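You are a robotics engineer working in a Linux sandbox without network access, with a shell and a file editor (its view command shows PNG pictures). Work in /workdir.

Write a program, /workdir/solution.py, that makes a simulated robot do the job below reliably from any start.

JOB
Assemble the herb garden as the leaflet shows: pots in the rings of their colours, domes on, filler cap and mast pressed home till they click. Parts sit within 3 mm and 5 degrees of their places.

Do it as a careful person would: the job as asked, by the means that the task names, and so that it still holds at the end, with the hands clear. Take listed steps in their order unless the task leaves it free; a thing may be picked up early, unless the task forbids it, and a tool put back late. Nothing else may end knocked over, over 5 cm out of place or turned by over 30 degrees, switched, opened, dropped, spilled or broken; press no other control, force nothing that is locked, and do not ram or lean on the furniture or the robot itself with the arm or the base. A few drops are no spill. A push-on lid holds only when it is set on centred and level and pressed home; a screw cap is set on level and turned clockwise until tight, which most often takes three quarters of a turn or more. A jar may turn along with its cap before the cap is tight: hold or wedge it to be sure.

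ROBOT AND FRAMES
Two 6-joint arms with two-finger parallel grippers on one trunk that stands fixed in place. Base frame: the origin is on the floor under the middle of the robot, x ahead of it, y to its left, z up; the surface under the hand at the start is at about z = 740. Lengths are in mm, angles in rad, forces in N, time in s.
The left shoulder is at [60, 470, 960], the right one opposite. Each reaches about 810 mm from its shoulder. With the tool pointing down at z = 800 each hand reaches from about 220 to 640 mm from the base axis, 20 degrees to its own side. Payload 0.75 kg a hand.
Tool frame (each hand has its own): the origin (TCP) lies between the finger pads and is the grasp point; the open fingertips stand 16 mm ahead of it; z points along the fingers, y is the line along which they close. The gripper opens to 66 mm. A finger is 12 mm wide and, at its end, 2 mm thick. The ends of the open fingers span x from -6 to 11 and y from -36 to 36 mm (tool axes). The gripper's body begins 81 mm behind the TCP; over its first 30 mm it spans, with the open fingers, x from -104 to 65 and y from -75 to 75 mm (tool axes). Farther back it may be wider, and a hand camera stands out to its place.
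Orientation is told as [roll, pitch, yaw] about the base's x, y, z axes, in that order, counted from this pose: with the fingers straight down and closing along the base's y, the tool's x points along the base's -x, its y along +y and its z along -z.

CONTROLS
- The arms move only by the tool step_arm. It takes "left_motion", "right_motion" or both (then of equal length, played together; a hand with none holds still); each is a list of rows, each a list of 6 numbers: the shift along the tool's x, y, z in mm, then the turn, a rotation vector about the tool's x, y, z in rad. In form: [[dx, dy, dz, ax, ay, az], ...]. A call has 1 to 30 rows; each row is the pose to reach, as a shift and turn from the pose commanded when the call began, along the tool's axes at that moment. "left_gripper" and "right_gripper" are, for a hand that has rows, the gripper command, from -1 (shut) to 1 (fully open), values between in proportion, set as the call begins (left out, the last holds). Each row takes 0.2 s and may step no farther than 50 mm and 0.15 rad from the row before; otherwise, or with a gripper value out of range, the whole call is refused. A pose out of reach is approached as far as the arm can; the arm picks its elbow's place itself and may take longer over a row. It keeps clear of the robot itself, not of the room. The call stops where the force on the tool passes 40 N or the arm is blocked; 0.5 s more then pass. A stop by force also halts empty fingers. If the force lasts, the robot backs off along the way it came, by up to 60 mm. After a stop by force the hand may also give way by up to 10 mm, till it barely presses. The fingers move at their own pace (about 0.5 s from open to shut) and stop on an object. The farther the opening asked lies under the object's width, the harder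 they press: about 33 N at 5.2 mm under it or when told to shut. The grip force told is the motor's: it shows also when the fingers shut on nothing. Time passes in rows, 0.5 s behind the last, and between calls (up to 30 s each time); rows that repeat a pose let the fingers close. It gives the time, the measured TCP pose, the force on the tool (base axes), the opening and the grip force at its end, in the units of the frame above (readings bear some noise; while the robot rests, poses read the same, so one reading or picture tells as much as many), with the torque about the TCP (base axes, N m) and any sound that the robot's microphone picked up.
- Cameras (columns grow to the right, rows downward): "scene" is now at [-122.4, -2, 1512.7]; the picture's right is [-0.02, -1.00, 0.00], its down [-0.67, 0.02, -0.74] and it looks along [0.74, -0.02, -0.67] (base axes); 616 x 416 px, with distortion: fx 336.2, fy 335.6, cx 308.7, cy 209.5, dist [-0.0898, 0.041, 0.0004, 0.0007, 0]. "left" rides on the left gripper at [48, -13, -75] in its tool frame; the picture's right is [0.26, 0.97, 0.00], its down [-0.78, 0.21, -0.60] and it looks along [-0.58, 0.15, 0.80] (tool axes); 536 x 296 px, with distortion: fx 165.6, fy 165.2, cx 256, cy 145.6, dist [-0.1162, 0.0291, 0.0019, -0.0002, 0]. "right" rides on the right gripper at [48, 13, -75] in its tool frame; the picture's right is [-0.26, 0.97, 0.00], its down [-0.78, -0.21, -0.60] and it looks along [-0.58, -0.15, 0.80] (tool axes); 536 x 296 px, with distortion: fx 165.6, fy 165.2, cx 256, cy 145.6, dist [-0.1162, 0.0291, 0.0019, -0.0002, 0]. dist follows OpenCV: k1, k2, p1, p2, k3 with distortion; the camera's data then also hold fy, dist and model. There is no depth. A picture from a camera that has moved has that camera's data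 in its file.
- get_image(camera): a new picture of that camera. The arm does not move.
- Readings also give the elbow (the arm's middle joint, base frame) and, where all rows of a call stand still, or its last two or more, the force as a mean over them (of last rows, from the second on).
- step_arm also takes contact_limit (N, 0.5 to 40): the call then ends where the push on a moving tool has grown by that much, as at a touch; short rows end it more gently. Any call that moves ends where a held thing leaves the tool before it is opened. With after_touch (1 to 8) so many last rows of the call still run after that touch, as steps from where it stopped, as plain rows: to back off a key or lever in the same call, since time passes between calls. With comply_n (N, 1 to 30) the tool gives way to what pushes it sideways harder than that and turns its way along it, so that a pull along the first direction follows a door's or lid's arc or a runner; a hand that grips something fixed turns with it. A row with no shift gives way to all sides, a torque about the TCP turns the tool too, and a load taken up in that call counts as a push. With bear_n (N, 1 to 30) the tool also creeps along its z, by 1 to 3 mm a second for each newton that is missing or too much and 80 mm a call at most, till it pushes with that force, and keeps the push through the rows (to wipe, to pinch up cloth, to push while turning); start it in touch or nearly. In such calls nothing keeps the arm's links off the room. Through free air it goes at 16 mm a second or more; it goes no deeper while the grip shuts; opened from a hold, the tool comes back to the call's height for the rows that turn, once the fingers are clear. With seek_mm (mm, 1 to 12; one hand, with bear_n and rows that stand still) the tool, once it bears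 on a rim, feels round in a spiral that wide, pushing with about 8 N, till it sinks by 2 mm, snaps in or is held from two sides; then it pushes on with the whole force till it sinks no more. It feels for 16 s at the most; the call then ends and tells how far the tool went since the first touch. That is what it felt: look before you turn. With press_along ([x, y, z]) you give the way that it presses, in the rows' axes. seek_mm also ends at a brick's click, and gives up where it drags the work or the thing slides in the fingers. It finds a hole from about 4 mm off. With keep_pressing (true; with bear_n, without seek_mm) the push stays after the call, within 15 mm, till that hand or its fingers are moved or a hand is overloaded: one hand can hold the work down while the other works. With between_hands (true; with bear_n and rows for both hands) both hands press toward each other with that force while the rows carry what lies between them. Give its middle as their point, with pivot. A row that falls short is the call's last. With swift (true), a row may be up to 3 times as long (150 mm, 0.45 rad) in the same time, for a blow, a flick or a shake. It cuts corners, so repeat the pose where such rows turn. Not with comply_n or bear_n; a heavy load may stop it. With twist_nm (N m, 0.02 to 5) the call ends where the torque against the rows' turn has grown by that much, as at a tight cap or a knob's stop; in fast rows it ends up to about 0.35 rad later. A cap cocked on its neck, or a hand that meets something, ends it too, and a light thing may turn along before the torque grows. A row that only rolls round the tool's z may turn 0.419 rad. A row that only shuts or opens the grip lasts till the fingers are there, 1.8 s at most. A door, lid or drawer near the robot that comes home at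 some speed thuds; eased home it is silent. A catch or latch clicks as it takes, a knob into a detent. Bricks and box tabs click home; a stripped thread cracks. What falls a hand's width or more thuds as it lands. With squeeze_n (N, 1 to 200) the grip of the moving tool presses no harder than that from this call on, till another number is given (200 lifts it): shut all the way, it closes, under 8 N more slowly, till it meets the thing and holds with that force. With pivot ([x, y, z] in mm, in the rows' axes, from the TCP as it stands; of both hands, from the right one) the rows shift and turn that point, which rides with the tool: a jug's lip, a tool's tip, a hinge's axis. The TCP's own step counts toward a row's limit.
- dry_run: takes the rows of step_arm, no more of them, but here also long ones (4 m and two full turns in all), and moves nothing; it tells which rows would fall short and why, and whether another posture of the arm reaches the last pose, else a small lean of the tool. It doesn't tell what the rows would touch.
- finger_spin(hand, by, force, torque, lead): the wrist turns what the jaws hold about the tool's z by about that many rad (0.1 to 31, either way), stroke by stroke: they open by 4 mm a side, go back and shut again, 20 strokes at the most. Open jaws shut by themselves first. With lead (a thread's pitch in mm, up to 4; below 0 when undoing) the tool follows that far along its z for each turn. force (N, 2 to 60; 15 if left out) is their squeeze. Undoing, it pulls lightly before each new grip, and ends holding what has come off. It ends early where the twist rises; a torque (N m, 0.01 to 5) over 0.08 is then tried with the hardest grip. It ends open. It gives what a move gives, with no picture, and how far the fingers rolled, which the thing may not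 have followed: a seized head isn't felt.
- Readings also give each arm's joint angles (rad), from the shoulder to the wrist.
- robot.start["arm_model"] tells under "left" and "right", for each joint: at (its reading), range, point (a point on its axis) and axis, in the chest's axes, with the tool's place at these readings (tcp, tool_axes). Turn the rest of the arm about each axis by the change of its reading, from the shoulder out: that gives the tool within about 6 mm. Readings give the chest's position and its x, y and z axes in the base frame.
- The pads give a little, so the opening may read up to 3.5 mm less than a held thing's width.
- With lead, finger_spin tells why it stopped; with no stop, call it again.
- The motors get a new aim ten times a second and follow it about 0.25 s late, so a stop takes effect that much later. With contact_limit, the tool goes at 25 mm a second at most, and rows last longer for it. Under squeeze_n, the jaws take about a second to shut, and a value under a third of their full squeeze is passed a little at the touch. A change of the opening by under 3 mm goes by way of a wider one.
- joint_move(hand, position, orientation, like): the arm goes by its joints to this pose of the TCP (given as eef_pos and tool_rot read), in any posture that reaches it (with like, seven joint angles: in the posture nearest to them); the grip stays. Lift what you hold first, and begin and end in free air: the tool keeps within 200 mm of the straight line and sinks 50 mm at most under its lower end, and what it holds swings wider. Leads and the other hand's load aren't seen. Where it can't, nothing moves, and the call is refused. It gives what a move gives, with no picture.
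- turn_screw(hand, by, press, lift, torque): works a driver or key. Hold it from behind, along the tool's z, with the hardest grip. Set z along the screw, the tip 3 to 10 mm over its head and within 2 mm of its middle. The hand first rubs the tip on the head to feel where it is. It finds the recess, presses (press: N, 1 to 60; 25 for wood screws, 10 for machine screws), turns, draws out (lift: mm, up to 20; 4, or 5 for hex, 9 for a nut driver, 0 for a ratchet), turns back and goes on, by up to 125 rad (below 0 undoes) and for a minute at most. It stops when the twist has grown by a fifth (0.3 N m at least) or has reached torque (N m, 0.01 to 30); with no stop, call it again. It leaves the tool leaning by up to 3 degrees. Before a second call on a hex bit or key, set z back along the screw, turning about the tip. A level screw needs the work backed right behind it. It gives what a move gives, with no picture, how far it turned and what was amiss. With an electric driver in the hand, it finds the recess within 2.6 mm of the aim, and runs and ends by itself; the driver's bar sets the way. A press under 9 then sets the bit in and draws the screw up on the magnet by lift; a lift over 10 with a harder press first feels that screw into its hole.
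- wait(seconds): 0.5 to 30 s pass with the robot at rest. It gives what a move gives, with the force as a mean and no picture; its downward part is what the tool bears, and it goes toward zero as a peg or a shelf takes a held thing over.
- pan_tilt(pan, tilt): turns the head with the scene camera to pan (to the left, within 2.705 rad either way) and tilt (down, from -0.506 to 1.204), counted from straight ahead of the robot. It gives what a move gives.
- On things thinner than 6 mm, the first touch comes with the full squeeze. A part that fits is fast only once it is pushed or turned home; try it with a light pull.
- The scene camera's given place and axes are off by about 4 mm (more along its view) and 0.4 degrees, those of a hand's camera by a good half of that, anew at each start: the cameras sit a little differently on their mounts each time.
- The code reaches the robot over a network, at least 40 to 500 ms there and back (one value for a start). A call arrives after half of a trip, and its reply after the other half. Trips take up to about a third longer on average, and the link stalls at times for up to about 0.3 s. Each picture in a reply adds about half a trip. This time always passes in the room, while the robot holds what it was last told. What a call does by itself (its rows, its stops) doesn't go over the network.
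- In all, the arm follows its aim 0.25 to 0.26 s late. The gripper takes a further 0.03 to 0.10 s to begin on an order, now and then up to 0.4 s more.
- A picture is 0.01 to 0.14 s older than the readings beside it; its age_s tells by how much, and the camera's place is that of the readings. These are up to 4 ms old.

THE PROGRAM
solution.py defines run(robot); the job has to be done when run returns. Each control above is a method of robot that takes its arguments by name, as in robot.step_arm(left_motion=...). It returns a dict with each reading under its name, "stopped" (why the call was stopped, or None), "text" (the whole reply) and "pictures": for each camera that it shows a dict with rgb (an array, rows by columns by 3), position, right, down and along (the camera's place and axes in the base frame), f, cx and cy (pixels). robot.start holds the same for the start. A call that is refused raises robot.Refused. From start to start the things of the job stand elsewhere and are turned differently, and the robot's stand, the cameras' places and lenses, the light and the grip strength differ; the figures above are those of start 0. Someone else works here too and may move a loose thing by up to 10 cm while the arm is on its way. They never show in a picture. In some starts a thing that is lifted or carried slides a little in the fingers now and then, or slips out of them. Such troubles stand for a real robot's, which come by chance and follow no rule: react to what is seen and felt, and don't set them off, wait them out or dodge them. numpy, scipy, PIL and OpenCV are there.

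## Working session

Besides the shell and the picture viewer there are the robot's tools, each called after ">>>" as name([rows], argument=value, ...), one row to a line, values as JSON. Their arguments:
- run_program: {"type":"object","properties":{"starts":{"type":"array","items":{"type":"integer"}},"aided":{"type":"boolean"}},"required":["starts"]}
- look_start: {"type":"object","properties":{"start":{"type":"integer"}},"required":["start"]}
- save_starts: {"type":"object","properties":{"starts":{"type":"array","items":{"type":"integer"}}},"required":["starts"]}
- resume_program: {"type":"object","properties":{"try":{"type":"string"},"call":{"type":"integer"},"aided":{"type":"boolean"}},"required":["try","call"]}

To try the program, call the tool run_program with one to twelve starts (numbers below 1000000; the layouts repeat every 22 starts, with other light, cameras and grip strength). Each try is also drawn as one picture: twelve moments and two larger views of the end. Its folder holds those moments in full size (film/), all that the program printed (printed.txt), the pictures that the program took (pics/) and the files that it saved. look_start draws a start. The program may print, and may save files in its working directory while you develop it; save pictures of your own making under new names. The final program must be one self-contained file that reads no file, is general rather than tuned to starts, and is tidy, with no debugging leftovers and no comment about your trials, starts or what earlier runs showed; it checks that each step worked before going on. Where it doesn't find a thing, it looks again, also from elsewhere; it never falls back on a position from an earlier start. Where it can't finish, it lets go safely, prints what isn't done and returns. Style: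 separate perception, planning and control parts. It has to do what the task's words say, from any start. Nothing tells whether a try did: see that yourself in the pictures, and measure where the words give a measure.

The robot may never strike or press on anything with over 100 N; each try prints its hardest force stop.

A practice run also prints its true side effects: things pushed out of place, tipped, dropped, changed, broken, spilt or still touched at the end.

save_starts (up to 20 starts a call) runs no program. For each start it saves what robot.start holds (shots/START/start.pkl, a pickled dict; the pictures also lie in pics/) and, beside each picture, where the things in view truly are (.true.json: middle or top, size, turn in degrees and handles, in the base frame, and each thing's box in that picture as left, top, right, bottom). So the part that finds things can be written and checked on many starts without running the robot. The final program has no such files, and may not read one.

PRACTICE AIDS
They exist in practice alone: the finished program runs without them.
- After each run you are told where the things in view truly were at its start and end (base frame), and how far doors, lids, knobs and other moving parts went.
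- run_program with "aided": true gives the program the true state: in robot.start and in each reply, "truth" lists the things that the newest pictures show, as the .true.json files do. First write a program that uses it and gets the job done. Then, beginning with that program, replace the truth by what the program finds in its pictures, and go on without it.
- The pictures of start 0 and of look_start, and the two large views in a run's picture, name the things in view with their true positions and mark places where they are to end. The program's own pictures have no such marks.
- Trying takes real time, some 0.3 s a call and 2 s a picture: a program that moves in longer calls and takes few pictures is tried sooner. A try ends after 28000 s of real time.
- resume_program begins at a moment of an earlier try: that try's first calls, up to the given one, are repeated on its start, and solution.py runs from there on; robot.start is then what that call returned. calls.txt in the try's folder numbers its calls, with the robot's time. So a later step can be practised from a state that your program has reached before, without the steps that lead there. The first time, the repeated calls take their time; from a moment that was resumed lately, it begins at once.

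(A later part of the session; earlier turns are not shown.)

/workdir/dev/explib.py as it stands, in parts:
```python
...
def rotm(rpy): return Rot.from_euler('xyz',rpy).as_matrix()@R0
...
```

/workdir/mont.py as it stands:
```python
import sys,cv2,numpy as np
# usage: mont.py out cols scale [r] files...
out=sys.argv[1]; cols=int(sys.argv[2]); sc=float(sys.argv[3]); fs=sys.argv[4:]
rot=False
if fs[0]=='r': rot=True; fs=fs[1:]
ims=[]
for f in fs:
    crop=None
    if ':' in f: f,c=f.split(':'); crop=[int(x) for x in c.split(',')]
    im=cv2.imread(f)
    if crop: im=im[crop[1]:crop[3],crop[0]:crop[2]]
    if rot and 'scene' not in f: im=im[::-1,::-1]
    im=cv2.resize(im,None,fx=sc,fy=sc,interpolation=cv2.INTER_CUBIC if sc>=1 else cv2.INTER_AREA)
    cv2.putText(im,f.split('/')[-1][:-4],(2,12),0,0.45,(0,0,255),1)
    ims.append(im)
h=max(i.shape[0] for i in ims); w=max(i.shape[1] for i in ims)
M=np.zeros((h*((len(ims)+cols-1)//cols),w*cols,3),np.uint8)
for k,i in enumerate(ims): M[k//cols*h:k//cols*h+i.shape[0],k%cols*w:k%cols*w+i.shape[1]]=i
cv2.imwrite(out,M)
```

View /workdir/m.png

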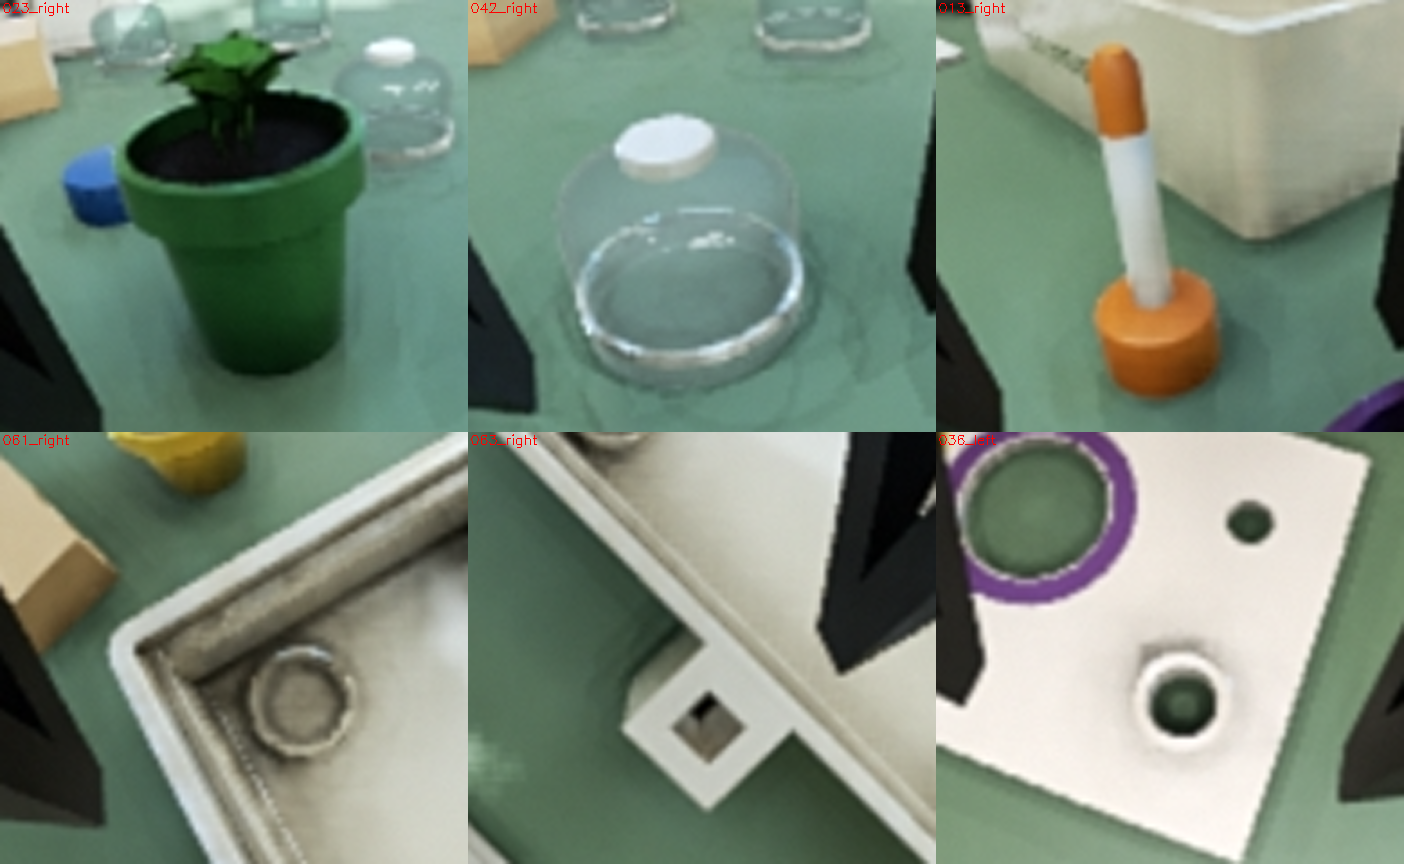

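```bash
mkdir -p /workdir/src; cd /workdir/src; cat > a_geometry.py <<'EOF'
"""Assembles the herb garden: float, deck, filler cap, pots, domes, mast, lamp.

The file has five parts: geometry, part models, perception, planning, control.
Lengths are in mm and angles in rad. A pose is a 4 x 4 matrix.
"""
import itertools

import cv2
import numpy as np
from scipy.spatial import ConvexHull
from scipy.spatial.transform import Rotation

# ======================================================================
# Geometry
# ======================================================================

TABLE_Z = 740.0
X, Y, Z = np.eye(3)
DEG = np.pi / 180


def norm(v):
    return float(np.linalg.norm(v))


def unit(v):
    v = np.asarray(v, float)
    return v / np.maximum(np.linalg.norm(v, axis=-1, keepdims=True), 1e-12)


def wrap(angle, period=2 * np.pi):
    return (angle + period / 2) % period - period / 2


def rot(vector):
    return cv2.Rodrigues(np.asarray(vector, float))[0]


def rotvec(matrix):
    return Rotation.from_matrix(matrix).as_rotvec()


def pose(position=(0, 0, 0), rotation=None):
    out = np.eye(4)
    out[:3, 3] = position
    if rotation is not None:
        out[:3, :3] = rotation
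    return out


def upright(x, y, z=TABLE_Z, yaw=0.0):
    return pose((x, y, z), rot(Z * yaw))


def inv(T):
    return pose(-T[:3, :3].T @ T[:3, 3], T[:3, :3].T)


def apply(T, points):
    return np.asarray(points, float) @ T[:3, :3].T + T[:3, 3]


def shifted(T, vector):
    return pose(T[:3, 3] + vector, T[:3, :3])


def nudged(T, twist):
    """T shifted by twist[:3] and turned about its origin by twist[3:] (outer axes)."""
    return pose(T[:3, 3] + twist[:3], rot(twist[3:]) @ T[:3, :3])


def twist_between(A, B):
    return np.r_[B[:3, 3] - A[:3, 3], rotvec(B[:3, :3] @ A[:3, :3].T)]


def yaw_of(T):
    return float(np.arctan2(T[1, 0] - T[0, 1], T[0, 0] + T[1, 1]))


def tilt_of(T):
    return float(np.arccos(np.clip(T[2, 2], -1, 1)))


def levelled(T, z=None):
    return upright(T[0, 3], T[1, 3], T[2, 3] if z is None else z, yaw_of(T))


def turn_between(a, b):
    """The smallest rotation that takes direction a to direction b."""
    axis = np.cross(a, b)
    return rot(unit(axis) * np.arctan2(norm(axis), a @ b))


class Solid:
    """A convex body, given by points on it."""

    def __init__(self, points):
        self.points = np.asarray(points, float)
        planes = ConvexHull(self.points).equations
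        self.planes = planes[np.unique(planes.round(4), axis=0, return_index=True)[1]]

    def distance(self, points):
        """A lower bound of each point's distance; below zero inside."""
        return (points @ self.planes[:, :3].T + self.planes[:, 3]).max(-1)

    def hides(self, points, eye, grow):
        start = self.planes[:, :3] @ eye + self.planes[:, 3] - grow
        rate = (points - eye) @ self.planes[:, :3].T
        rate = np.where(np.abs(rate) < 1e-9, 1e-9, rate)
        crossing = -start / rate
        enter = np.where(rate < 0, crossing, 0.0).max(1).clip(0)
        leave = np.where(rate > 0, crossing, 1.0).min(1).clip(None, 1)
        return enter < leave


def box(xs, ys, zs):
    return Solid(list(itertools.product(xs, ys, zs)))


def lathe(profile, centre=(0, 0)):
    """The convex body of revolution through the (radius, height) pairs."""
    turns = np.arange(16) * np.pi / 8
    return Solid([(centre[0] + r * np.cos(a), centre[1] + r * np.sin(a), z)
                  for r, z in profile for a in turns])
EOF
cat > b_shape.py <<'EOF'


# ======================================================================
# Part models
# ======================================================================

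# Weights on log(red, green, blue): the value drops when one leaves a face of that colour.
TINT = {
    "bright": (1.0, 1.0, 1.0),
    "dark": (-0.7, -0.7, -0.7),
    "pale": (5.0, -4.0, 0.0),
    "green": (-2.0, 2.5, -1.2),
    "yellow": (1.0, 0.7, -1.7),
    "purple": (1.0, -2.4, 1.2),
    "blue": (-1.5, 0.0, 1.5),
    "orange": (2.0, -0.8, -1.2),
    "any": (0.0, 0.0, 0.0),
}


class Shape:
    """The edges that a camera can see on a part, and the solids that make it up.

    The part's origin is the middle of its foot, with z up.
    """

    def __init__(self, spacing):
        self.spacing = spacing
        self.edges = []
        self.flanks = []
        self.solids = []

    def _add(self, points, tangents, outward, tint, weight):
        points, tangents, outward, tint = np.broadcast_arrays(
            points, tangents, outward, np.array(TINT[tint]))
        return np.c_[points, tangents, outward, tint, np.full(len(points), weight)]

    def _segment(self, a, b, outward, tint, weight):
        a, b = np.array(a, float), np.array(b, float)
        count = max(3, int(norm(b - a) / self.spacing))
        points = a + (b - a) * (np.arange(count)[:, None] + 0.5) / count
        return self._add(points, unit(b - a), outward, tint, weight)

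    def line(self, a, b, outward, tint, weight=1.0):
        """The border of a face with that tint; outward points away from the face."""
        self.edges.append(self._segment(a, b, outward, tint, weight))

    def rectangle(self, xs, ys, z, tint, side=1, corner=1.0, weight=1.0):
        """A level rectangle with the tinted face inside (side 1) or outside (side -1)."""
        for x, y, sign in zip(xs, ys, (-side, side)):
            self.line((x, ys[0] + corner, z), (x, ys[1] - corner, z), sign * X, tint, weight)
            self.line((xs[0] + corner, y, z), (xs[1] - corner, y, z), sign * Y, tint, weight)

    def circle(self, radius, z, tint, side=1, centre=(0, 0), weight=1.0):
        count = max(16, int(2 * np.pi * radius / self.spacing))
        turns = np.arange(count) * 2 * np.pi / count
        radial = np.c_[np.cos(turns), np.sin(turns), 0 * turns]
        self.edges.append(self._add(radial * radius + (*centre, z), np.cross(Z, radial),
                                    side * radial, tint, weight))

    def flank(self, low, high, tint, centre=(0, 0), weight=1.0):
        """The two outlines of a cone between two (radius, height) pairs."""
        self.flanks.append((low, high, tint, np.array([*centre, 0.0]), weight))

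    def seen_from(self, eye):
        """Rows of point, tangent, outward direction, tint and weight, and which are in sight."""
        rows = list(self.edges)
        for (r0, z0), (r1, z1), tint, centre, weight in self.flanks:
            off = eye - centre
            radius_at_eye = r0 + (r1 - r0) * (off[2] - z0) / (z1 - z0)
            spread = np.arccos(np.clip(radius_at_eye / max(norm(off[:2]), 1e-6), -1, 1))
            for sign in (-1, 1):
                angle = np.arctan2(off[1], off[0]) + sign * spread
                radial = np.array([np.cos(angle), np.sin(angle), 0])
                rows.append(self._segment(centre + radial * r0 + Z * z0, centre + radial * r1 + Z * z1,
                                          radial, tint, weight * (0.05 < spread < np.pi - 0.05)))
        rows = np.vstack(rows)
        return rows, ~self.hides(rows[:, :3], eye, -0.4) & (rows[:, 12] > 0)

    def hides(self, points, eye, grow):
        hidden = np.zeros(len(points), bool)
        for solid in self.solids:
            hidden |= solid.hides(points, eye, grow)
        return hidden
EOF
cat > d_view.py <<'EOF'


# ======================================================================
# Perception
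# ======================================================================

class View:
    """One picture, the pose of its camera, and what stands in front of the things."""

    def __init__(self, picture, camera=None):
        self.rgb = np.asarray(picture["rgb"], np.float32)
        self.log = np.log(self.rgb + 12)
        self.camera = self.camera_of(picture) if camera is None else camera
        self.focal = np.array([picture["f"], picture.get("fy", picture["f"])], float)
        self.centre = np.array([picture["cx"], picture["cy"]], float)
        self.dist = np.array(picture.get("dist", np.zeros(5)), float)
        self.blocked = np.zeros(self.rgb.shape[:2], bool)
        self.screens = []

    @staticmethod
    def camera_of(picture):
        u, _, v = np.linalg.svd(np.column_stack([picture[k] for k in ("right", "down", "along")]))
        return pose(picture["position"], u @ v)

    @property
    def eye(self):
        return self.camera[:3, 3]

    def project(self, points):
        local = (points - self.eye) @ self.camera[:3, :3]
        flat = (local[..., :2] / np.maximum(local[..., 2:], 1e-3)).clip(-4, 4)
        x, y = flat[..., 0], flat[..., 1]
        k1, k2, p1, p2, k3 = self.dist
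        r2 = x * x + y * y
        gain = 1 + r2 * (k1 + r2 * (k2 + r2 * k3))
        return self.centre + self.focal * np.stack([x * gain + 2 * p1 * x * y + p2 * (r2 + 2 * x * x),
                                                    y * gain + 2 * p2 * x * y + p1 * (r2 + 2 * y * y)], -1)

    def on_plane(self, pixels, z):
        """Where the rays through the pixels meet the level plane at height z."""
        flat = (np.asarray(pixels, float).reshape(-1, 1, 2) - self.centre) / self.focal
        flat = cv2.undistortPointsIter(flat, np.eye(3), self.dist, None, None, (1, 30, 0))[:, 0]
        rays = np.c_[flat, np.ones(len(flat))] @ self.camera[:3, :3].T
        return self.eye + rays * (z - self.eye[2]) / np.minimum(rays[:, 2:], -1e-3)

    def is_open(self, pixels):
        column, row = np.moveaxis(np.rint(pixels).astype(int), -1, 0)
        height, width = self.blocked.shape
        inside = (column > 1) & (column < width - 2) & (row > 1) & (row < height - 2)
        return inside & ~self.blocked[row.clip(0, height - 1), column.clip(0, width - 1)]

    def sample(self, image, pixels):
        shape = pixels.shape[:-1]
        grid = pixels.astype(np.float32).reshape(len(pixels), -1, 2)
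        values = cv2.remap(image, grid, None, cv2.INTER_LINEAR, borderMode=cv2.BORDER_REPLICATE)
        return values.reshape(*shape, *image.shape[2:])


class Outline:
    """The edge points of a posed shape that a view can show."""

    def __init__(self, view, shape, T):
        self.view, self.T = view, T
        rows, seen = shape.seen_from(apply(inv(T), view.eye))
        points = apply(T, rows[:, :3])
        seen &= view.is_open(view.project(points))
        for screen, where in view.screens:
            back = inv(where)
            seen &= ~screen.hides(apply(back, points), apply(back, view.eye), 1.0)
        self.index = np.flatnonzero(seen)
        rows, self.points = rows[seen], points[seen]
        self.tint, self.weight = rows[:, 9:12], rows[:, 12]
        self.pixels = view.project(self.points)
        self.flow = np.stack([view.project(self.points + 0.05 * a) - self.pixels for a in (X, Y, Z)], -1) / 0.05
        tangent, outward = (np.einsum("nij,nj->ni", self.flow, rows[:, k:k + 3] @ T[:3, :3].T) for k in (3, 6))
        normal = unit(tangent[:, ::-1] * (1, -1))
        self.normal = normal * np.where((normal * outward).sum(1) < 0, -1, 1)[:, None]

    def __len__(self):
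        return len(self.points)

    def jacobian(self):
        """How far each point moves across its edge for a small twist of the pose."""
        push = np.einsum("ni,nij->nj", self.normal, self.flow)
        return np.c_[push, np.cross(self.points - self.T[:3, 3], push)]

    def responses(self, reach):
        """Offsets across the edge, and at each one the edge's likeness and slope."""
        offsets = np.arange(-reach - 2, reach + 2.01, 0.5)
        line = self.pixels[:, None] + offsets[:, None] * self.normal[:, None]
        along = self.normal[:, None, ::-1] * (0.7, -0.7)
        rgb = sum(self.view.sample(self.view.rgb, line + k * along) for k in (-1, 0, 1)) / 3
        log = np.log(rgb + 12)
        step = log[:, :-4] - log[:, 4:]
        drop = np.einsum("nsc,nc->ns", step, self.tint)
        drop = np.where(self.tint.any(1)[:, None], drop, 1.5 * np.linalg.norm(step, axis=2))
        likeness = (drop / (np.abs(drop) + 0.4)).clip(0) * self.view.is_open(line[:, 2:-2])
        slope = np.linalg.norm(rgb[:, 1:-3] - rgb[:, 3:-1], axis=2)
        return offsets[2:-2], likeness, slope

    def match(self, reach):
        """The offset of the likeliest edge within reach of each point, and how clear it is."""
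        offsets, likeness, slope = self.responses(reach)
        before, here, after = slope[:, :-2], slope[:, 1:-1], slope[:, 2:]
        clarity = likeness[:, 1:-1] * here / (here + 6) * ((here >= before) & (here > after))
        best = (clarity * np.exp(-0.5 * (offsets[1:-1] / reach) ** 2)).argmax(1)
        at = np.arange(len(best)), best
        bend = np.minimum(before[at] - 2 * here[at] + after[at], -1e-6)
        return offsets[1:-1][best] + (0.25 * (before[at] - after[at]) / bend).clip(-0.3, 0.3), clarity[at]


class Fit:
    """A pose with the share of its edge points that the picture bears out."""

    def __init__(self, T, support=0.0, count=0, spread=None):
        self.T, self.support, self.count = T, support, count
        self.spread = np.full(6, np.inf) if spread is None else spread


def refine(views, shape, start, prior, slack, reaches=(4, 3, 2, 1.5, 1.5)):
    """Fit the shape's edges from the start pose on; slack is the 6 x 6 root covariance of the prior."""
    T, fit = start, Fit(start)
    stiffness = np.linalg.inv(slack @ slack.T)
    for reach in reaches:
        outlines = [o for o in (Outline(view, shape, T) for view in views) if len(o)]
        if sum(map(len, outlines)) < 8:
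            return Fit(T)
        offset, clarity = np.hstack([o.match(reach) for o in outlines])
        jacobian = np.vstack([o.jacobian() for o in outlines])
        weight = np.hstack([o.weight for o in outlines])
        pull, step = stiffness @ twist_between(T, prior), np.zeros(6)
        for width in np.geomspace(reach * 0.6, max(0.4, reach * 0.25), 4):
            miss = offset - jacobian @ step
            trust = weight * clarity * (clarity > 0.08) / (1 + (miss / width) ** 2) ** 2 / 0.6 ** 2
            normal = jacobian.T @ (jacobian * trust[:, None]) + stiffness
            step = np.linalg.solve(normal, jacobian.T @ (trust * offset) + pull)
        T = nudged(T, step)
        good = (clarity > 0.15) & (np.abs(offset - jacobian @ step) < 0.9)
        fit = Fit(T, float(weight @ good / weight.sum()), int(good.sum()), np.sqrt(np.diag(np.linalg.inv(normal))))
    return fit


def likely_starts(views, shape, prior, slack, count=4):
    """The few poses around the prior whose edges the pictures bear out best, by a random search."""
    draws = np.random.default_rng(0).normal(size=(3000, 6)) * np.linspace(0.2, 1.3, 3000)[:, None]
    tables = []
    for outline in (Outline(view, shape, prior) for view in views):
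        if len(outline):
            gain = outline.jacobian() @ slack
            reach = int(np.clip(3 * np.linalg.norm(gain, axis=1).max(), 4, 40))
            _, likeness, slope = outline.responses(reach)
            table = cv2.GaussianBlur((likeness * slope / (slope + 6)).astype(np.float32), (9, 1), 1.6)
            tables.append((gain, table * outline.weight[:, None]))
    if not tables:
        return [prior]

    def merit(samples):
        total = -0.1 * (samples ** 2).sum(1)
        for gain, table in tables:
            cell = np.rint(2 * samples @ gain.T + table.shape[1] // 2).astype(int).clip(0, table.shape[1] - 1)
            total += table[np.arange(len(table)), cell].sum(1)
        return total

    leaders = draws[np.argsort(-merit(draws))[:12]]
    for scale in (0.5, 0.3, 0.15, 0.08):
        trials = leaders[:, None] + scale * draws[::30]
        leaders = trials[np.arange(12), merit(trials.reshape(-1, 6)).reshape(12, -1).argmax(1)]
    gain, chosen = np.vstack([gain for gain, _ in tables]), []
    for leader in leaders[np.argsort(-merit(leaders))]:
        if all(np.abs(gain @ (leader - other)).mean() > 1.2 for other in chosen):
            chosen.append(leader)
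    return [nudged(prior, slack @ leader) for leader in chosen[:count]]


def slack_of(shift, lift, tilt, yaw):
    return np.diag([shift, shift, lift, tilt * DEG, tilt * DEG, yaw * DEG])


def locate(views, shape, prior, slack):
    """The best fit of the shape near the prior."""
    def merit(fit):
        stray = np.linalg.solve(slack, twist_between(prior, fit.T))
        return fit.support - 0.003 * stray @ stray

    starts = [prior] + likely_starts(views, shape, prior, slack)
    return max((refine(views, shape, start, prior, slack) for start in starts), key=merit)
EOF
cd ../dev; cat > base.py <<'EOF'
import sys,glob,pickle,json
for f in sorted(glob.glob('/workdir/src/[a-y]_*.py')): exec(compile(open(f).read(),f,'exec'))
np.set_printoptions(precision=2,suppress=True,linewidth=200)
def draw(view,items,scale=3,crop=True,rot180=False,pad=15,size=None):
    im=cv2.resize(view.rgb.astype(np.uint8),None,fx=scale,fy=scale,interpolation=cv2.INTER_CUBIC)[:,:,::-1].copy()
    allp=[]
    for shape,T in items:
        o=Outline(view,shape,T)
        if not len(o): continue
        d,c=o.match(1.5)
        for p,dd,cc in zip(o.pixels,d,c):
            cv2.circle(im,tuple(np.rint((p+0.5)*scale-0.5).astype(int)),1,(0,255,0) if cc>0.15 and abs(dd)<0.9 else (0,0,255),-1)
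        allp.append(o.pixels)
    if crop and allp:
        a=np.vstack(allp); lo=((a.min(0)-pad).clip(0)*scale).astype(int); hi=((a.max(0)+pad)*scale).astype(int)
        im=im[lo[1]:hi[1],lo[0]:hi[0]]
    if rot180: im=im[::-1,::-1].copy()
    return im
def montage(ims,cols,out='/workdir/m.png',cell=(400,300),labels=None):
    w,h=cell; M=np.zeros((h*((len(ims)+cols-1)//cols),w*cols,3),np.uint8)
    for k,i in enumerate(ims):
        s=min(w/i.shape[1],h/i.shape[0]); i=cv2.resize(i,(max(1,int(i.shape[1]*s)),max(1,int(i.shape[0]*s))),interpolation=cv2.INTER_AREA if s<1 else cv2.INTER_LINEAR)
        if labels: cv2.putText(i,str(labels[k]),(2,12),0,0.45,(0,255,255),1)
        M[k//cols*h:k//cols*h+i.shape[0],k%cols*w:k%cols*w+i.shape[1]]=i
    cv2.imwrite(out,M)
EOF
cat > finger.py <<'EOF'
from base import *
from explib import rotm
L=[e for e in pickle.load(open('../runs/007_start0/log.pkl','rb')) if e['tag']=='finger']
g=np.stack(np.meshgrid(np.arange(-40,40,1.),np.arange(-3,50,1.),np.arange(-75,22,1.),indexing='ij'),-1).reshape(-1,3)
keep=np.ones(len(g),bool)
for e in L[:6]:
    h=e['hand']; r=e['read']; T=pose(r[h+'_eef_pos'],rotm(r[h+'_tool_rot'])); v=View(e['pic']); v.camera=inv(T)@v.camera
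    op=r[h+'_opening']; dark=cv2.dilate((v.rgb.max(2)<85).astype(np.uint8),np.ones((5,5)))
    print(h,op,v.camera[:3,3])
    for s in (1,-1):
        p=g.copy(); p[:,1]=s*(p[:,1]+op/2); px=v.project(p); ok=v.is_open(px); px=np.rint(px).astype(int)
        keep[ok]&=dark[px[ok,1],px[ok,0]]>0
k=g[keep]
for z in range(20,-76,-5):
    s=k[k[:,2]==z]
    if len(s): print(z,'x',s[:,0].min(),s[:,0].max(),'y',s[:,1].min(),s[:,1].max(), 'at y=1: x',s[s[:,1]==1,0].min(initial=99),s[s[:,1]==1,0].max(initial=-99))
EOF
python3 finger.py; cd ..; P=runs/007_start0/pics; python3 mont.py m.png 2 1.5 $P/077_left.png $P/093_right.png
```

```text
left 66.0 [ 47.89 -12.01 -74.24]
left 53.1 [ 47.82 -12.09 -74.22]
left 39.9 [ 47.49 -12.18 -74.49]
left 26.2 [ 47.72 -12.15 -74.31]
left 13.0 [ 47.53 -12.12 -74.17]
left 0.2 [ 47.57 -12.22 -74.08]
20 x -40.0 4.0 y 2.0 49.0 at y=1: x 99.0 -99.0
15 x -40.0 8.0 y 1.0 49.0 at y=1: x 0.0 8.0
10 x -40.0 11.0 y -1.0 49.0 at y=1: x -1.0 11.0
5 x -40.0 13.0 y -1.0 49.0 at y=1: x -2.0 12.0
0 x -40.0 15.0 y -2.0 49.0 at y=1: x -1.0 14.0
-5 x -40.0 16.0 y -1.0 46.0 at y=1: x -2.0 16.0
-10 x -40.0 18.0 y -1.0 43.0 at y=1: x -3.0 18.0
-15 x -40.0 19.0 y 0.0 42.0 at y=1: x -2.0 19.0
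-20 x -40.0 21.0 y 0.0 46.0 at y=1: x -3.0 21.0
-25 x -40.0 22.0 y 1.0 45.0 at y=1: x -4.0 22.0
-30 x -40.0 23.0 y 1.0 45.0 at y=1: x -1.0 21.0
-35 x -40.0 25.0 y 2.0 45.0 at y=1: x 99.0 -99.0
-40 x -40.0 26.0 y 2.0 45.0 at y=1: x 99.0 -99.0
-45 x -40.0 28.0 y 3.0 45.0 at y=1: x 99.0 -99.0
-50 x -40.0 30.0 y 3.0 45.0 at y=1: x 99.0 -99.0
-55 x -40.0 39.0 y -1.0 49.0 at y=1: x 99.0 -99.0
-60 x -40.0 39.0 y 0.0 49.0 at y=1: x -4.0 16.0
-65 x -40.0 39.0 y -3.0 49.0 at y=1: x -40.0 27.0
-70 x -40.0 39.0 y -3.0 49.0 at y=1: x -40.0 30.0
-75 x -40.0 39.0 y -3.0 49.0 at y=1: x -40.0 39.0
```

```bash
cd /workdir/dev; cat > finger.py <<'EOF'
from base import *
from explib import rotm
L=[e for e in pickle.load(open('../runs/007_start0/log.pkl','rb')) if e['tag']=='finger']
F=np.array([(-4,-1,17),(9,-1,17),(-4,3,17),(9,3,17),(-8,-1,-60),(33,-1,-52),(38,-1,-70),(38,30,-70),(-8,30,-70),(-6,30,-22),(23,29,-22),(30,33,-42),(-6,33,-42)],float)
ims=[]
for e in [L[0],L[2],L[4],L[6],L[8],L[10]]:
    h=e['hand']; r=e['read']; T=pose(r[h+'_eef_pos'],rotm(r[h+'_tool_rot'])); v=View(e['pic']); v.camera=inv(T)@v.camera
    op=r[h+'_opening']; im=v.rgb.astype(np.uint8)[:,:,::-1].copy(); im=(255*(im/255)**0.6).astype(np.uint8)
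    for s in (1,-1):
        p=F.copy(); p[:,1]=s*(p[:,1]+op/2)
        for i,j in itertools.combinations(range(len(p)),2):
            pass
        H=ConvexHull(p); m=np.zeros(im.shape[:2],np.uint8)
        for tri in H.simplices:
            q=np.vstack([np.linspace(p[a],p[b],8) for a,b in zip(tri,np.roll(tri,1))])
            cv2.fillPoly(m,[np.rint(v.project(q)).astype(np.int32)],1)
        c,_=cv2.findContours(m,0,1); cv2.drawContours(im,c,-1,(0,0,255),1)
    ims.append(im)
montage(ims,3,cell=(536,296))
EOF
python3 finger.py
```

```text
(no output)
```

View /workdir/m.png

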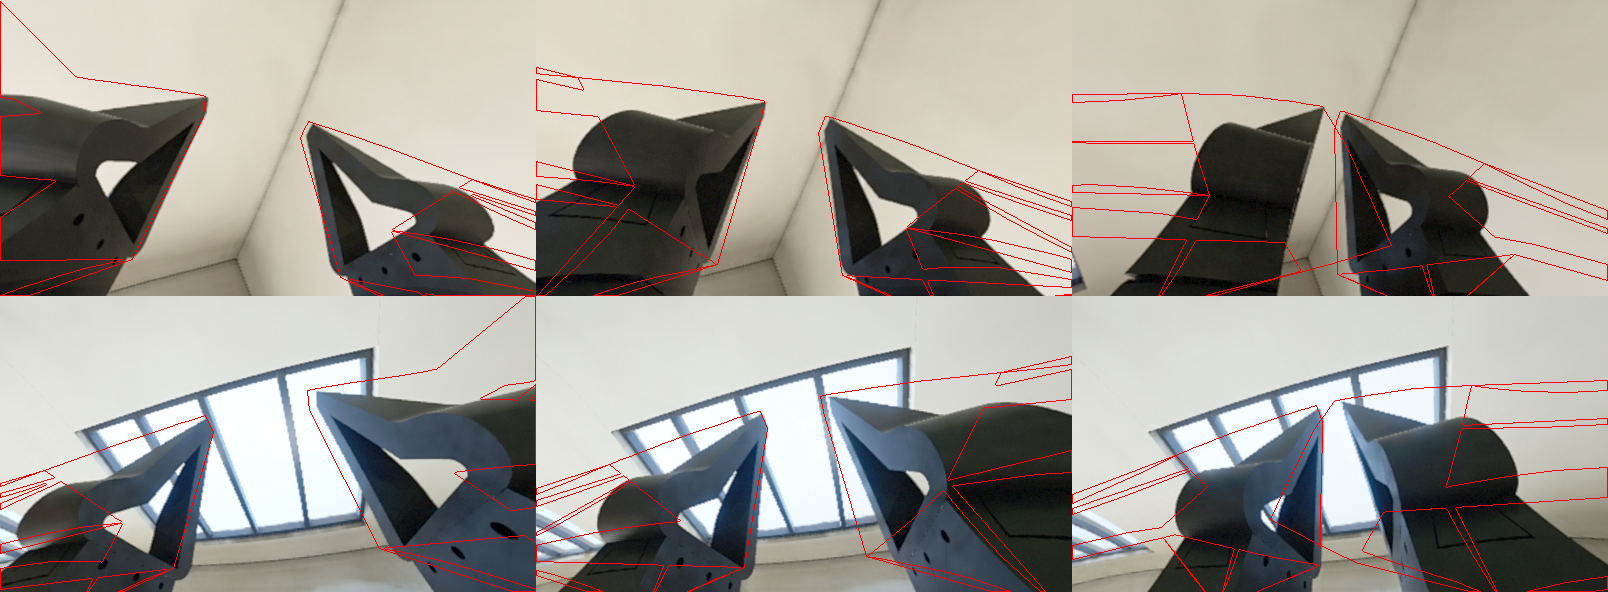

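```bash
cd /workdir/dev; cat > finger.py <<'EOF'
from base import *
from explib import rotm
from scipy.optimize import least_squares
L=[e for e in pickle.load(open('../runs/007_start0/log.pkl','rb')) if e['tag']=='finger']
ims=[]
for e in [L[0],L[3]]:
    im=(255*(e['pic']['rgb'][80:296,60:460,::-1]/255)**0.6).astype(np.uint8); im=cv2.resize(im,None,fx=4,fy=4,interpolation=cv2.INTER_CUBIC)
    for x in range(80,460,20): cv2.putText(im,str(x),((x-60)*4-10,10),0,0.35,(0,0,255)); 
    for y in range(100,296,20): cv2.putText(im,str(y),(0,(y-80)*4+5),0,0.35,(0,0,255))
    for x in range(80,460,20):
        for y in range(100,296,20): cv2.circle(im,((x-60)*4+1,(y-80)*4+1),1,(0,0,255),-1)
    ims.append(im)
cv2.imwrite('../m.png',np.vstack(ims))
EOF
python3 finger.py
```

```text
(no output)
```

View /workdir/m.png

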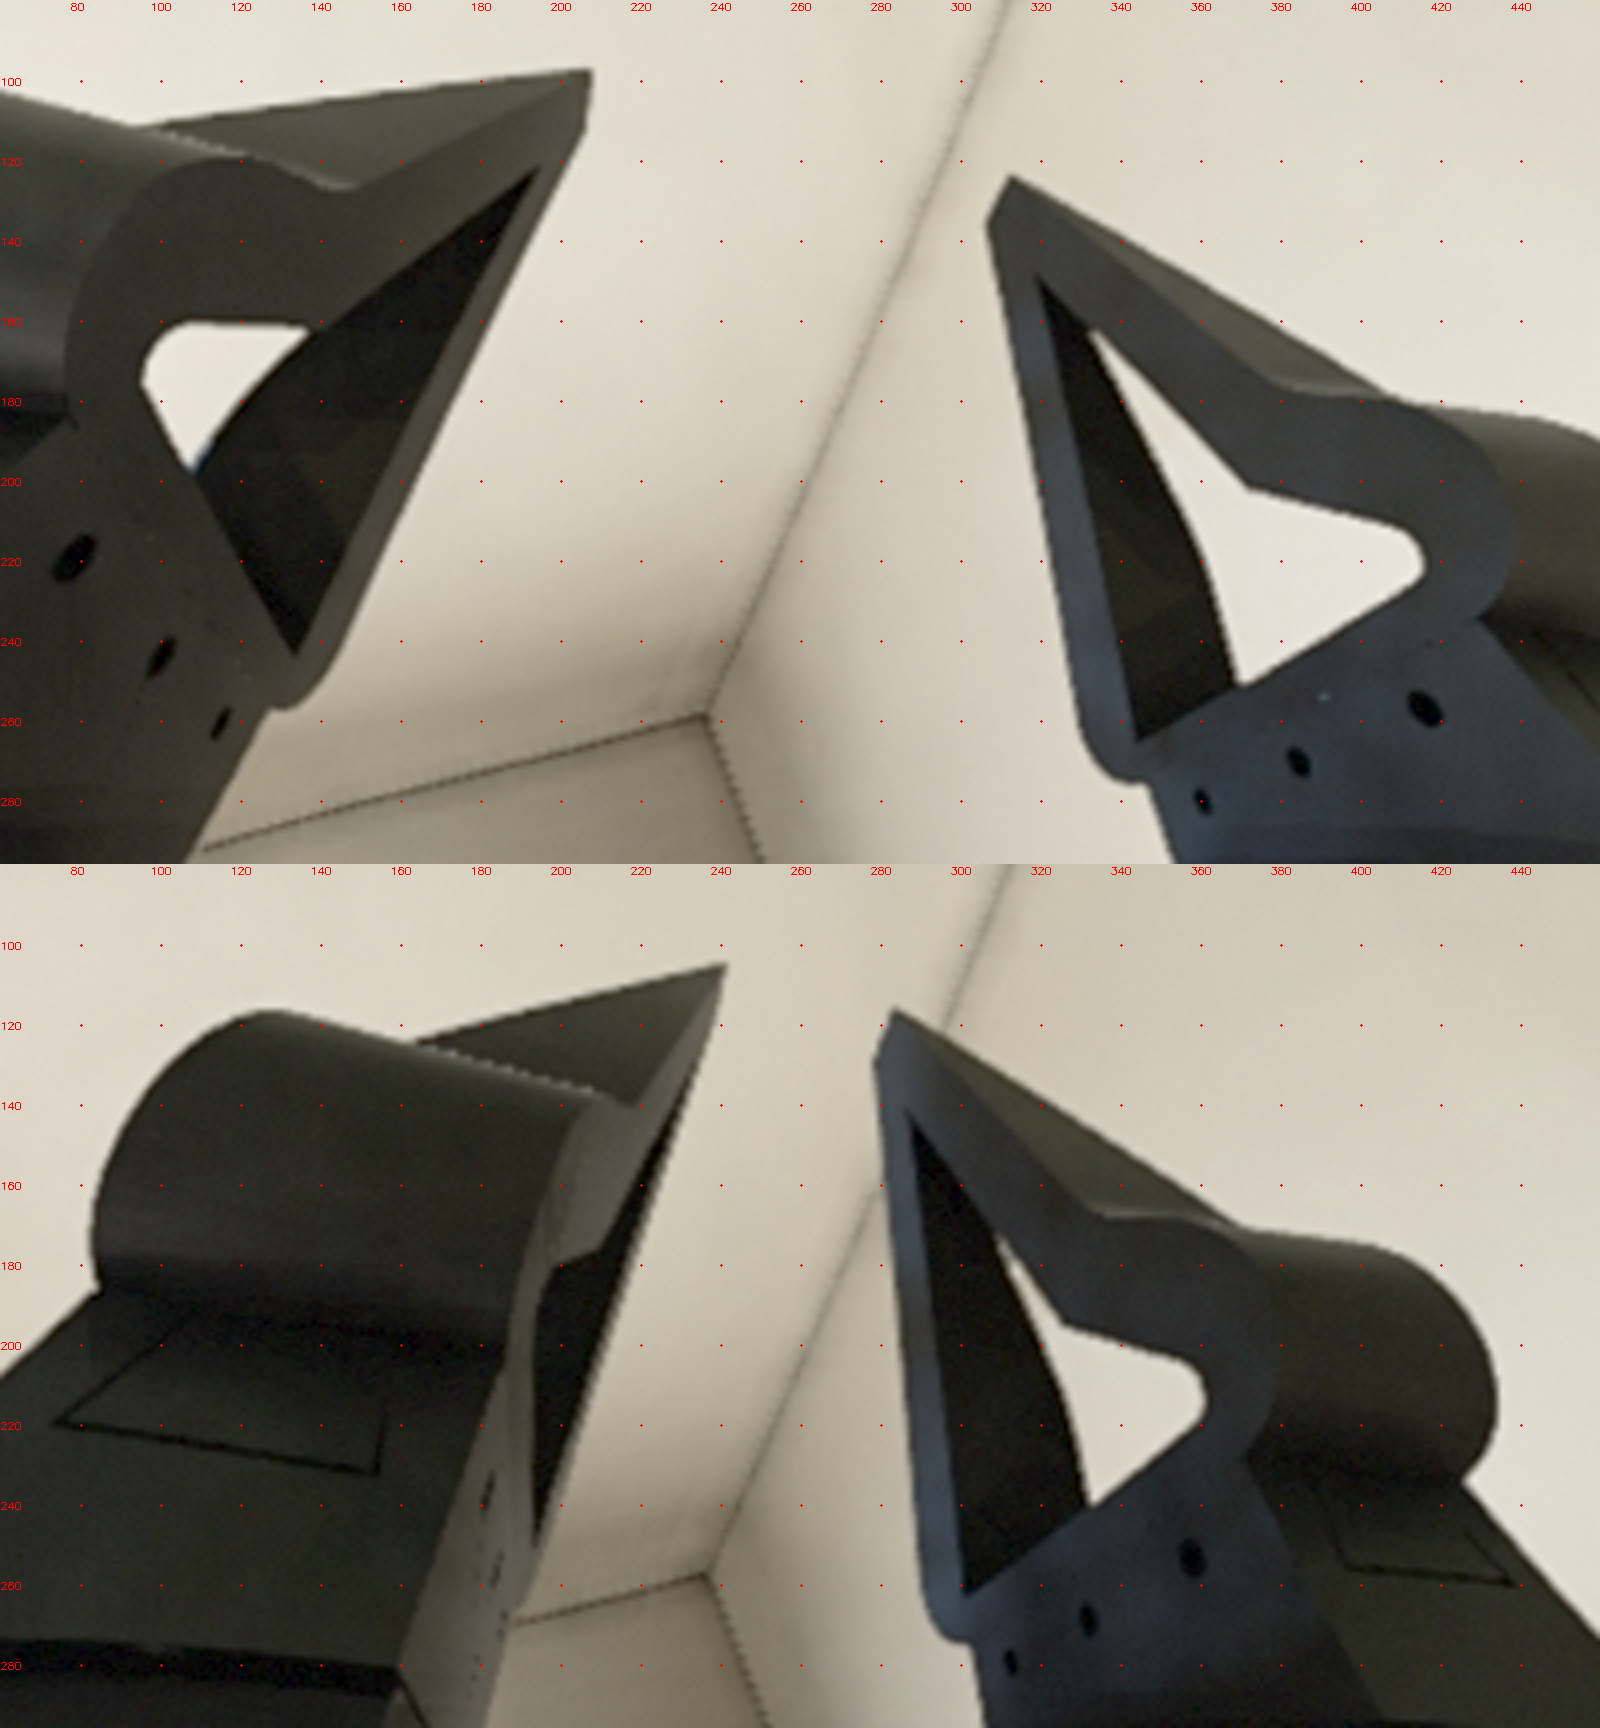

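```bash
cd /workdir/dev; cat > finger.py <<'EOF'
from base import *
from explib import rotm
from scipy.optimize import least_squares
L=[e for e in pickle.load(open('../runs/007_start0/log.pkl','rb')) if e['tag']=='finger']
def mk(e):
    h=e['hand']; v=View(e['pic']); s=-1 if h=='left' else 1
    r=e['read']; T=pose(r[h+'_eef_pos'],rotm(r[h+'_tool_rot'])); v.camera=inv(T)@v.camera; v.camera[:3,3]=(47.7,12.1*s,-75); return v,r[h+'_opening']
A,oa=mk(L[0]); B,ob=mk(L[3])
cfg=[(A,-1,oa,0),(A,1,oa,0),(B,-1,ob,864),(B,1,ob,864)]
pts={'tip+':[(592,68),(1011,176),(726,963),(893,1008)],'tip-':[(586,128),(987,224),None,(874,1062)],'padlow':[(335,665),(1083,735),None,(925,1600)],
'dot':[(74,557),(1425,707),(488,1490),(1191,1558)],'holelow':[(297,656),(1139,742),(536,1545),(967,1596)],'junc':[(68,415),(1479,617),(504,1365),(1246,1460)],'bulgeout':[None,None,(100,1290),(1462,1480)],
'knee':[(345,190),(1280,390),(635,1105),(1100,1215)],'notch':[(268,708),(1148,785),(516,1620),(970,1642)],'bulgetop':[None,None,(275,1010),(1370,1245)],'bulgemid':[(110,225),(1490,455),(555,1160),(1255,1265)]}
out={}
for k,obs in pts.items():
    def res(p): return np.concatenate([v.project(np.array([p[0],s*(p[1]+op/2),p[2]]))-(60+o[0]/4-.4,80+(o[1]-y0)/4-.4) for (v,s,op,y0),o in zip(cfg,obs) if o])
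    o=least_squares(res,[0,0,-20]); print(k,o.x,np.abs(o.fun).max())
# rays onto pad plane
for name,px in dict(a=(1083,735),b=(987,224),c=(1011,176),d=(1280,390),e=(1400,402),f=(1470,435),g=(1510,510),h=(1500,585),i=(1479,617),j=(1600,750),k=(1170,860)).items():
    o=least_squares(lambda p:A.project(np.array([p[0],33.8,p[1]]))-(60+px[0]/4-.4,80+px[1]/4-.4),[0,-20]); print(name,o.x)
EOF
python3 finger.py
```

```text
tip+ [12.49 -2.49  7.09] 3.686239385398892
tip- [ 5.54 -3.61  3.59] 3.747539146664792
padlow [-14.05   1.35 -55.12] 7.131209289254855
dot [ 15.63   3.73 -62.06] 10.384397345868365
holelow [ -9.18   3.1  -56.33] 7.018447530060371
junc [ 21.87   3.73 -59.45] 11.402305012070599
bulgeout [ 23.8   19.11 -60.78] 0.5810501607863046
knee [ 22.48   1.8  -41.8 ] 8.365684822572575
notch [-10.67   3.47 -59.84] 6.886822955126945
bulgetop [ 28.67  19.5  -47.62] 0.04571194876243112
bulgemid [ 28.45   3.65 -53.63] 7.329216560569478
a [-14.04 -54.8 ]
b [ 0.4  12.88]
c [ 9.36 13.14]
d [ 22.53 -42.68]
e [ 28.67 -49.27]
f [ 30.31 -53.22]
g [ 28.95 -57.24]
h [ 25.8  -59.81]
i [ 23.76 -60.61]
j [ 23.81 -66.26]
k [ -7.71 -65.56]
```

```bash
cd /workdir/dev; cat >> finger.py <<'EOF'
print('joint')
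keys=list(pts)
def res(x):
    r=[]
    for i,k in enumerate(keys):
        p=x[4+3*i:7+3*i]
        for (v,s,op,y0),o in zip(cfg,pts[k]):
            if o: r.append(v.project((np.array([p[0],s*(p[1]+op/2),p[2]])-(0,x[0],0)-(47.7,0,-75))@rot(x[1:4]*0.001)+(47.7,0,-75))-(60+o[0]/4-.4,80+(o[1]-y0)/4-.4))
    return np.r_[np.concatenate(r),x[1:4]*0.3]
o=least_squares(res,np.r_[0,0,0,0,np.tile([0,0,-20.],len(keys))],loss='soft_l1'); print(o.x[:4],np.abs(o.fun).max())
for i,k in enumerate(keys): print(k,o.x[4+3*i:7+3*i])
A.camera[1,3]+=o.x[0]
for name,px in dict(a=(1083,735),b=(987,224),c=(1011,176),d=(1280,390),e=(1400,402),f=(1470,435),g=(1510,510),h=(1500,585),i=(1479,617),j=(1600,750),k=(1170,860),h1=(1035,275),h2=(1247,487),h3=(1405,530),h4=(1420,580)).items():
    q=least_squares(lambda p:A.project(np.array([p[0],33,p[1]]))-(60+px[0]/4-.4,80+px[1]/4-.4),[0,-20]); print(name,q.x)
EOF
python3 finger.py | sed -n '/joint/,$p'
```

```text
joint
[-2.74 -1.97 -0.    0.26] 6.865634158792574
tip+ [ 8.04  0.23 17.57]
tip- [-1.24 -0.07 16.21]
padlow [-25.28   6.39 -51.64]
dot [ 11.79   7.59 -60.65]
holelow [-16.52   6.69 -54.14]
junc [ 18.88   7.52 -57.75]
bulgeout [ 18.6   26.17 -57.66]
knee [ 19.39   5.11 -37.87]
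notch [-18.35   7.31 -57.84]
bulgetop [ 24.56  26.58 -41.69]
bulgemid [ 26.14   7.21 -51.26]
a [-16.64 -53.94]
b [-1.59 16.59]
c [ 7.74 16.86]
d [ 21.47 -41.31]
e [ 27.87 -48.19]
f [ 29.58 -52.3 ]
g [ 28.16 -56.49]
h [ 24.87 -59.17]
i [ 22.75 -60.  ]
j [ 22.8  -65.89]
k [-10.04 -65.16]
h1 [ 2.97 -3.09]
h2 [ 14.1  -45.36]
h3 [ 22.57 -54.46]
h4 [ 21.32 -57.14]
```

```bash
cd /workdir/dev; cat > shapefit.py <<'EOF'
from base import *
def shapefit(build,par,free,obs,iters=8,reach=(3,3,2,2,1.5),sig=3.0,verbose=True):
    """obs: list of dict(view,T,prior,slack[,kw])"""
    par=dict(par); p0=dict(par)
    for it in range(iters):
        rc=reach[min(it,len(reach)-1)]
        H=np.eye(len(free))/sig**2; g=np.array([(p0[k]-par[k])/sig**2 for k in free]); sup=[]; rms=[]
        cache={}
        for ob in obs:
            kw=ob.get('kw',{}); key=str(kw)
            if key not in cache: cache[key]=(build(par,**kw),[build({**par,k:par[k]+1e-3},**kw) for k in free])
            S,Ss=cache[key]; v=ob['view']
            f=refine([v],S,ob['T'],ob['prior'],ob['slack'],(rc,rc)); ob['T']=T=f.T; sup.append(f.support)
            o=Outline(v,S,T)
            if len(o)<8: continue
            d,c=o.match(rc); J=o.jacobian(); eye=apply(inv(T),v.eye); r0=S.seen_from(eye)[0]
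            Js=[]
            for S2 in Ss:
                r=S2.seen_from(eye)[0]
                Js.append(((v.project(apply(T,r[o.index,:3]))-o.pixels)*o.normal).sum(1)/1e-3 if r.shape==r0.shape else 0*d)
            Js=np.array(Js).T; w=o.weight*c*(c>0.08)/(1+(d/(rc*0.4))**2)**2/0.36
            St=np.linalg.inv(ob['slack']@ob['slack'].T)
            A=J.T@(J*w[:,None])+St; B=J.T@(Js*w[:,None]); gp=J.T@(w*d)+St@twist_between(T,ob['prior'])
            H+=Js.T@(Js*w[:,None])-B.T@np.linalg.solve(A,B); g+=Js.T@(w*d)-B.T@np.linalg.solve(A,gp)
            rms.append(np.sqrt((w*d*d).sum()/max(w.sum(),1e-9)))
        st=np.linalg.solve(H,g)
        for k,s in zip(free,st): par[k]+=float(s)
    sd=np.sqrt(np.diag(np.linalg.inv(H)))
    if verbose:
        print(' '.join(f'{k}={par[k]:.2f}({s:.2f})' for k,s in zip(free,sd))); print('support',np.array(sup),'rms %.2f'%np.mean(rms))
    return par
EOF
cat > finger2.py <<'EOF'
from shapefit import *
from explib import rotm
def build(p,op=66):
    S=Shape(2.0)
    for s in (1,-1):
        f=lambda x,y,z: (x,s*(y+op/2),z)
        S.line(f(p['ax'],p['ay'],15),f(p['bx'],p['by'],-48),(-1,-s*.5,0),'dark')
        S.line(f(p['ax']+1,p['ay'],p['tz']),f(p['cx']-1,p['ay'],p['tz']),(0,-s,0),'dark')
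        S.line(f(p['cx'],p['cy'],15),f(p['dx'],p['dy'],-22),(1,0,0.3),'dark')
        S.line(f(p['ex'],9,-61),f(p['ex'],24,-61),(1,0,0),'dark',0) 
        S.line(f(p['fx'],p['fy'],-59),f(p['fx'],p['fy'],-66),(-1,-s*.5,0),'dark')
        S.line(f(p['gx'],p['gy'],-44),f(p['gx'],p['gy']+11,-44),(1,0,1),'dark')
    return S
par=dict(ax=-1.8,ay=0,bx=-22,by=6,tz=16.8,cx=8.4,cy=1.5,dx=16,dy=18,ex=18.7,fx=-18.3,fy=7.3,gx=25.5,gy=14)
obs=[]
mount={}
for i in range(22):
    d=pickle.load(open(f'../shots/{i}/start.pkl','rb'))
    for h in ('left','right'):
        T=pose(d[h+'_eef_pos'],rotm(d[h+'_tool_rot'])); v=View(d['pictures'][h]); v.camera=inv(T)@v.camera
        mount.setdefault(h,[]).append(v.camera)
        sl=slack_of(2,2,0.3,0.3)
        obs.append(dict(view=v,T=locate([v],build(par),np.eye(4),sl).T,prior=np.eye(4),slack=sl))
np.set_printoptions(precision=4)
for h in mount: print(np.mean(mount[h],0),np.std(mount[h],0)[:3,3])
np.set_printoptions(precision=2)
for e in [e for e in pickle.load(open('../runs/007_start0/log.pkl','rb')) if e['tag']=='finger'][:3]:
    v=View(e['pic'],np.mean(mount['left'],0)); op=e['read']['left_opening']
    obs.append(dict(view=v,T=obs[0]['T'],prior=np.eye(4),slack=sl,kw=dict(op=op)))
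par=shapefit(build,par,['ax','ay','bx','by','tz','cx','cy','dx','dy','fx','gx'],obs,iters=10,reach=(6,5,4,3,2,2,1.5))
tw=np.array([twist_between(np.eye(4),o['T']) for o in obs]); tw[:,3:]/=DEG
print(tw[:44].mean(0),tw[:44].std(0)); print(tw[[0,44,45,46]])
montage([draw(o['view'],[(build(par,**o.get('kw',{})),o['T'])],crop=False,scale=2) for o in (obs[0],obs[1],obs[7],obs[46])],2,cell=(700,390))
EOF
python3 finger2.py
```

```text
[[  0.256   -0.7757  -0.5768  47.918 ]
 [  0.9667   0.2055   0.1527 -12.4768]
 [  0.      -0.5967   0.8025 -74.8702]
 [  0.       0.       0.       1.    ]] [0.5905 0.7184 0.1825]
[[ -0.2561  -0.7756  -0.5769  47.5024]
 [  0.9667  -0.2056  -0.1527  12.5141]
 [ -0.0002  -0.5968   0.8024 -75.4715]
 [  0.       0.       0.       1.    ]] [0.6209 0.7374 0.2037]
ax=-1.12(0.38) ay=-0.08(0.12) bx=-23.65(0.34) by=6.03(0.08) tz=15.62(0.44) cx=8.41(0.32) cy=3.36(0.47) dx=16.15(0.31) dy=18.13(0.39) fx=-17.88(0.29) gx=25.42(0.34)
support [0.96 0.96 0.97 0.98 0.95 0.97 0.91 0.94 0.91 0.95 0.96 0.98 0.95 0.96 0.96 0.96 0.98 0.97 0.93 0.97 0.96 0.94 0.97 0.98 0.96 0.95 0.97 0.98 0.97 0.99 0.97 0.95 0.95 0.96 0.94 0.97 0.98 0.93 0.97
 0.94 0.98 0.95 0.94 0.96 0.98 0.98 0.98] rms 0.17
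[ 0.03 -0.06 -0.06  0.13  0.    0.01] [1.82 1.48 2.37 0.11 0.11 0.14]
[[-1.23  2.78  1.74  0.12  0.01  0.09]
 [-0.5   2.11  1.84  0.17  0.05  0.12]
 [-0.55  2.1   1.85  0.17 -0.09  0.07]
 [-0.28  2.    1.18  0.14 -0.16  0.02]]
```

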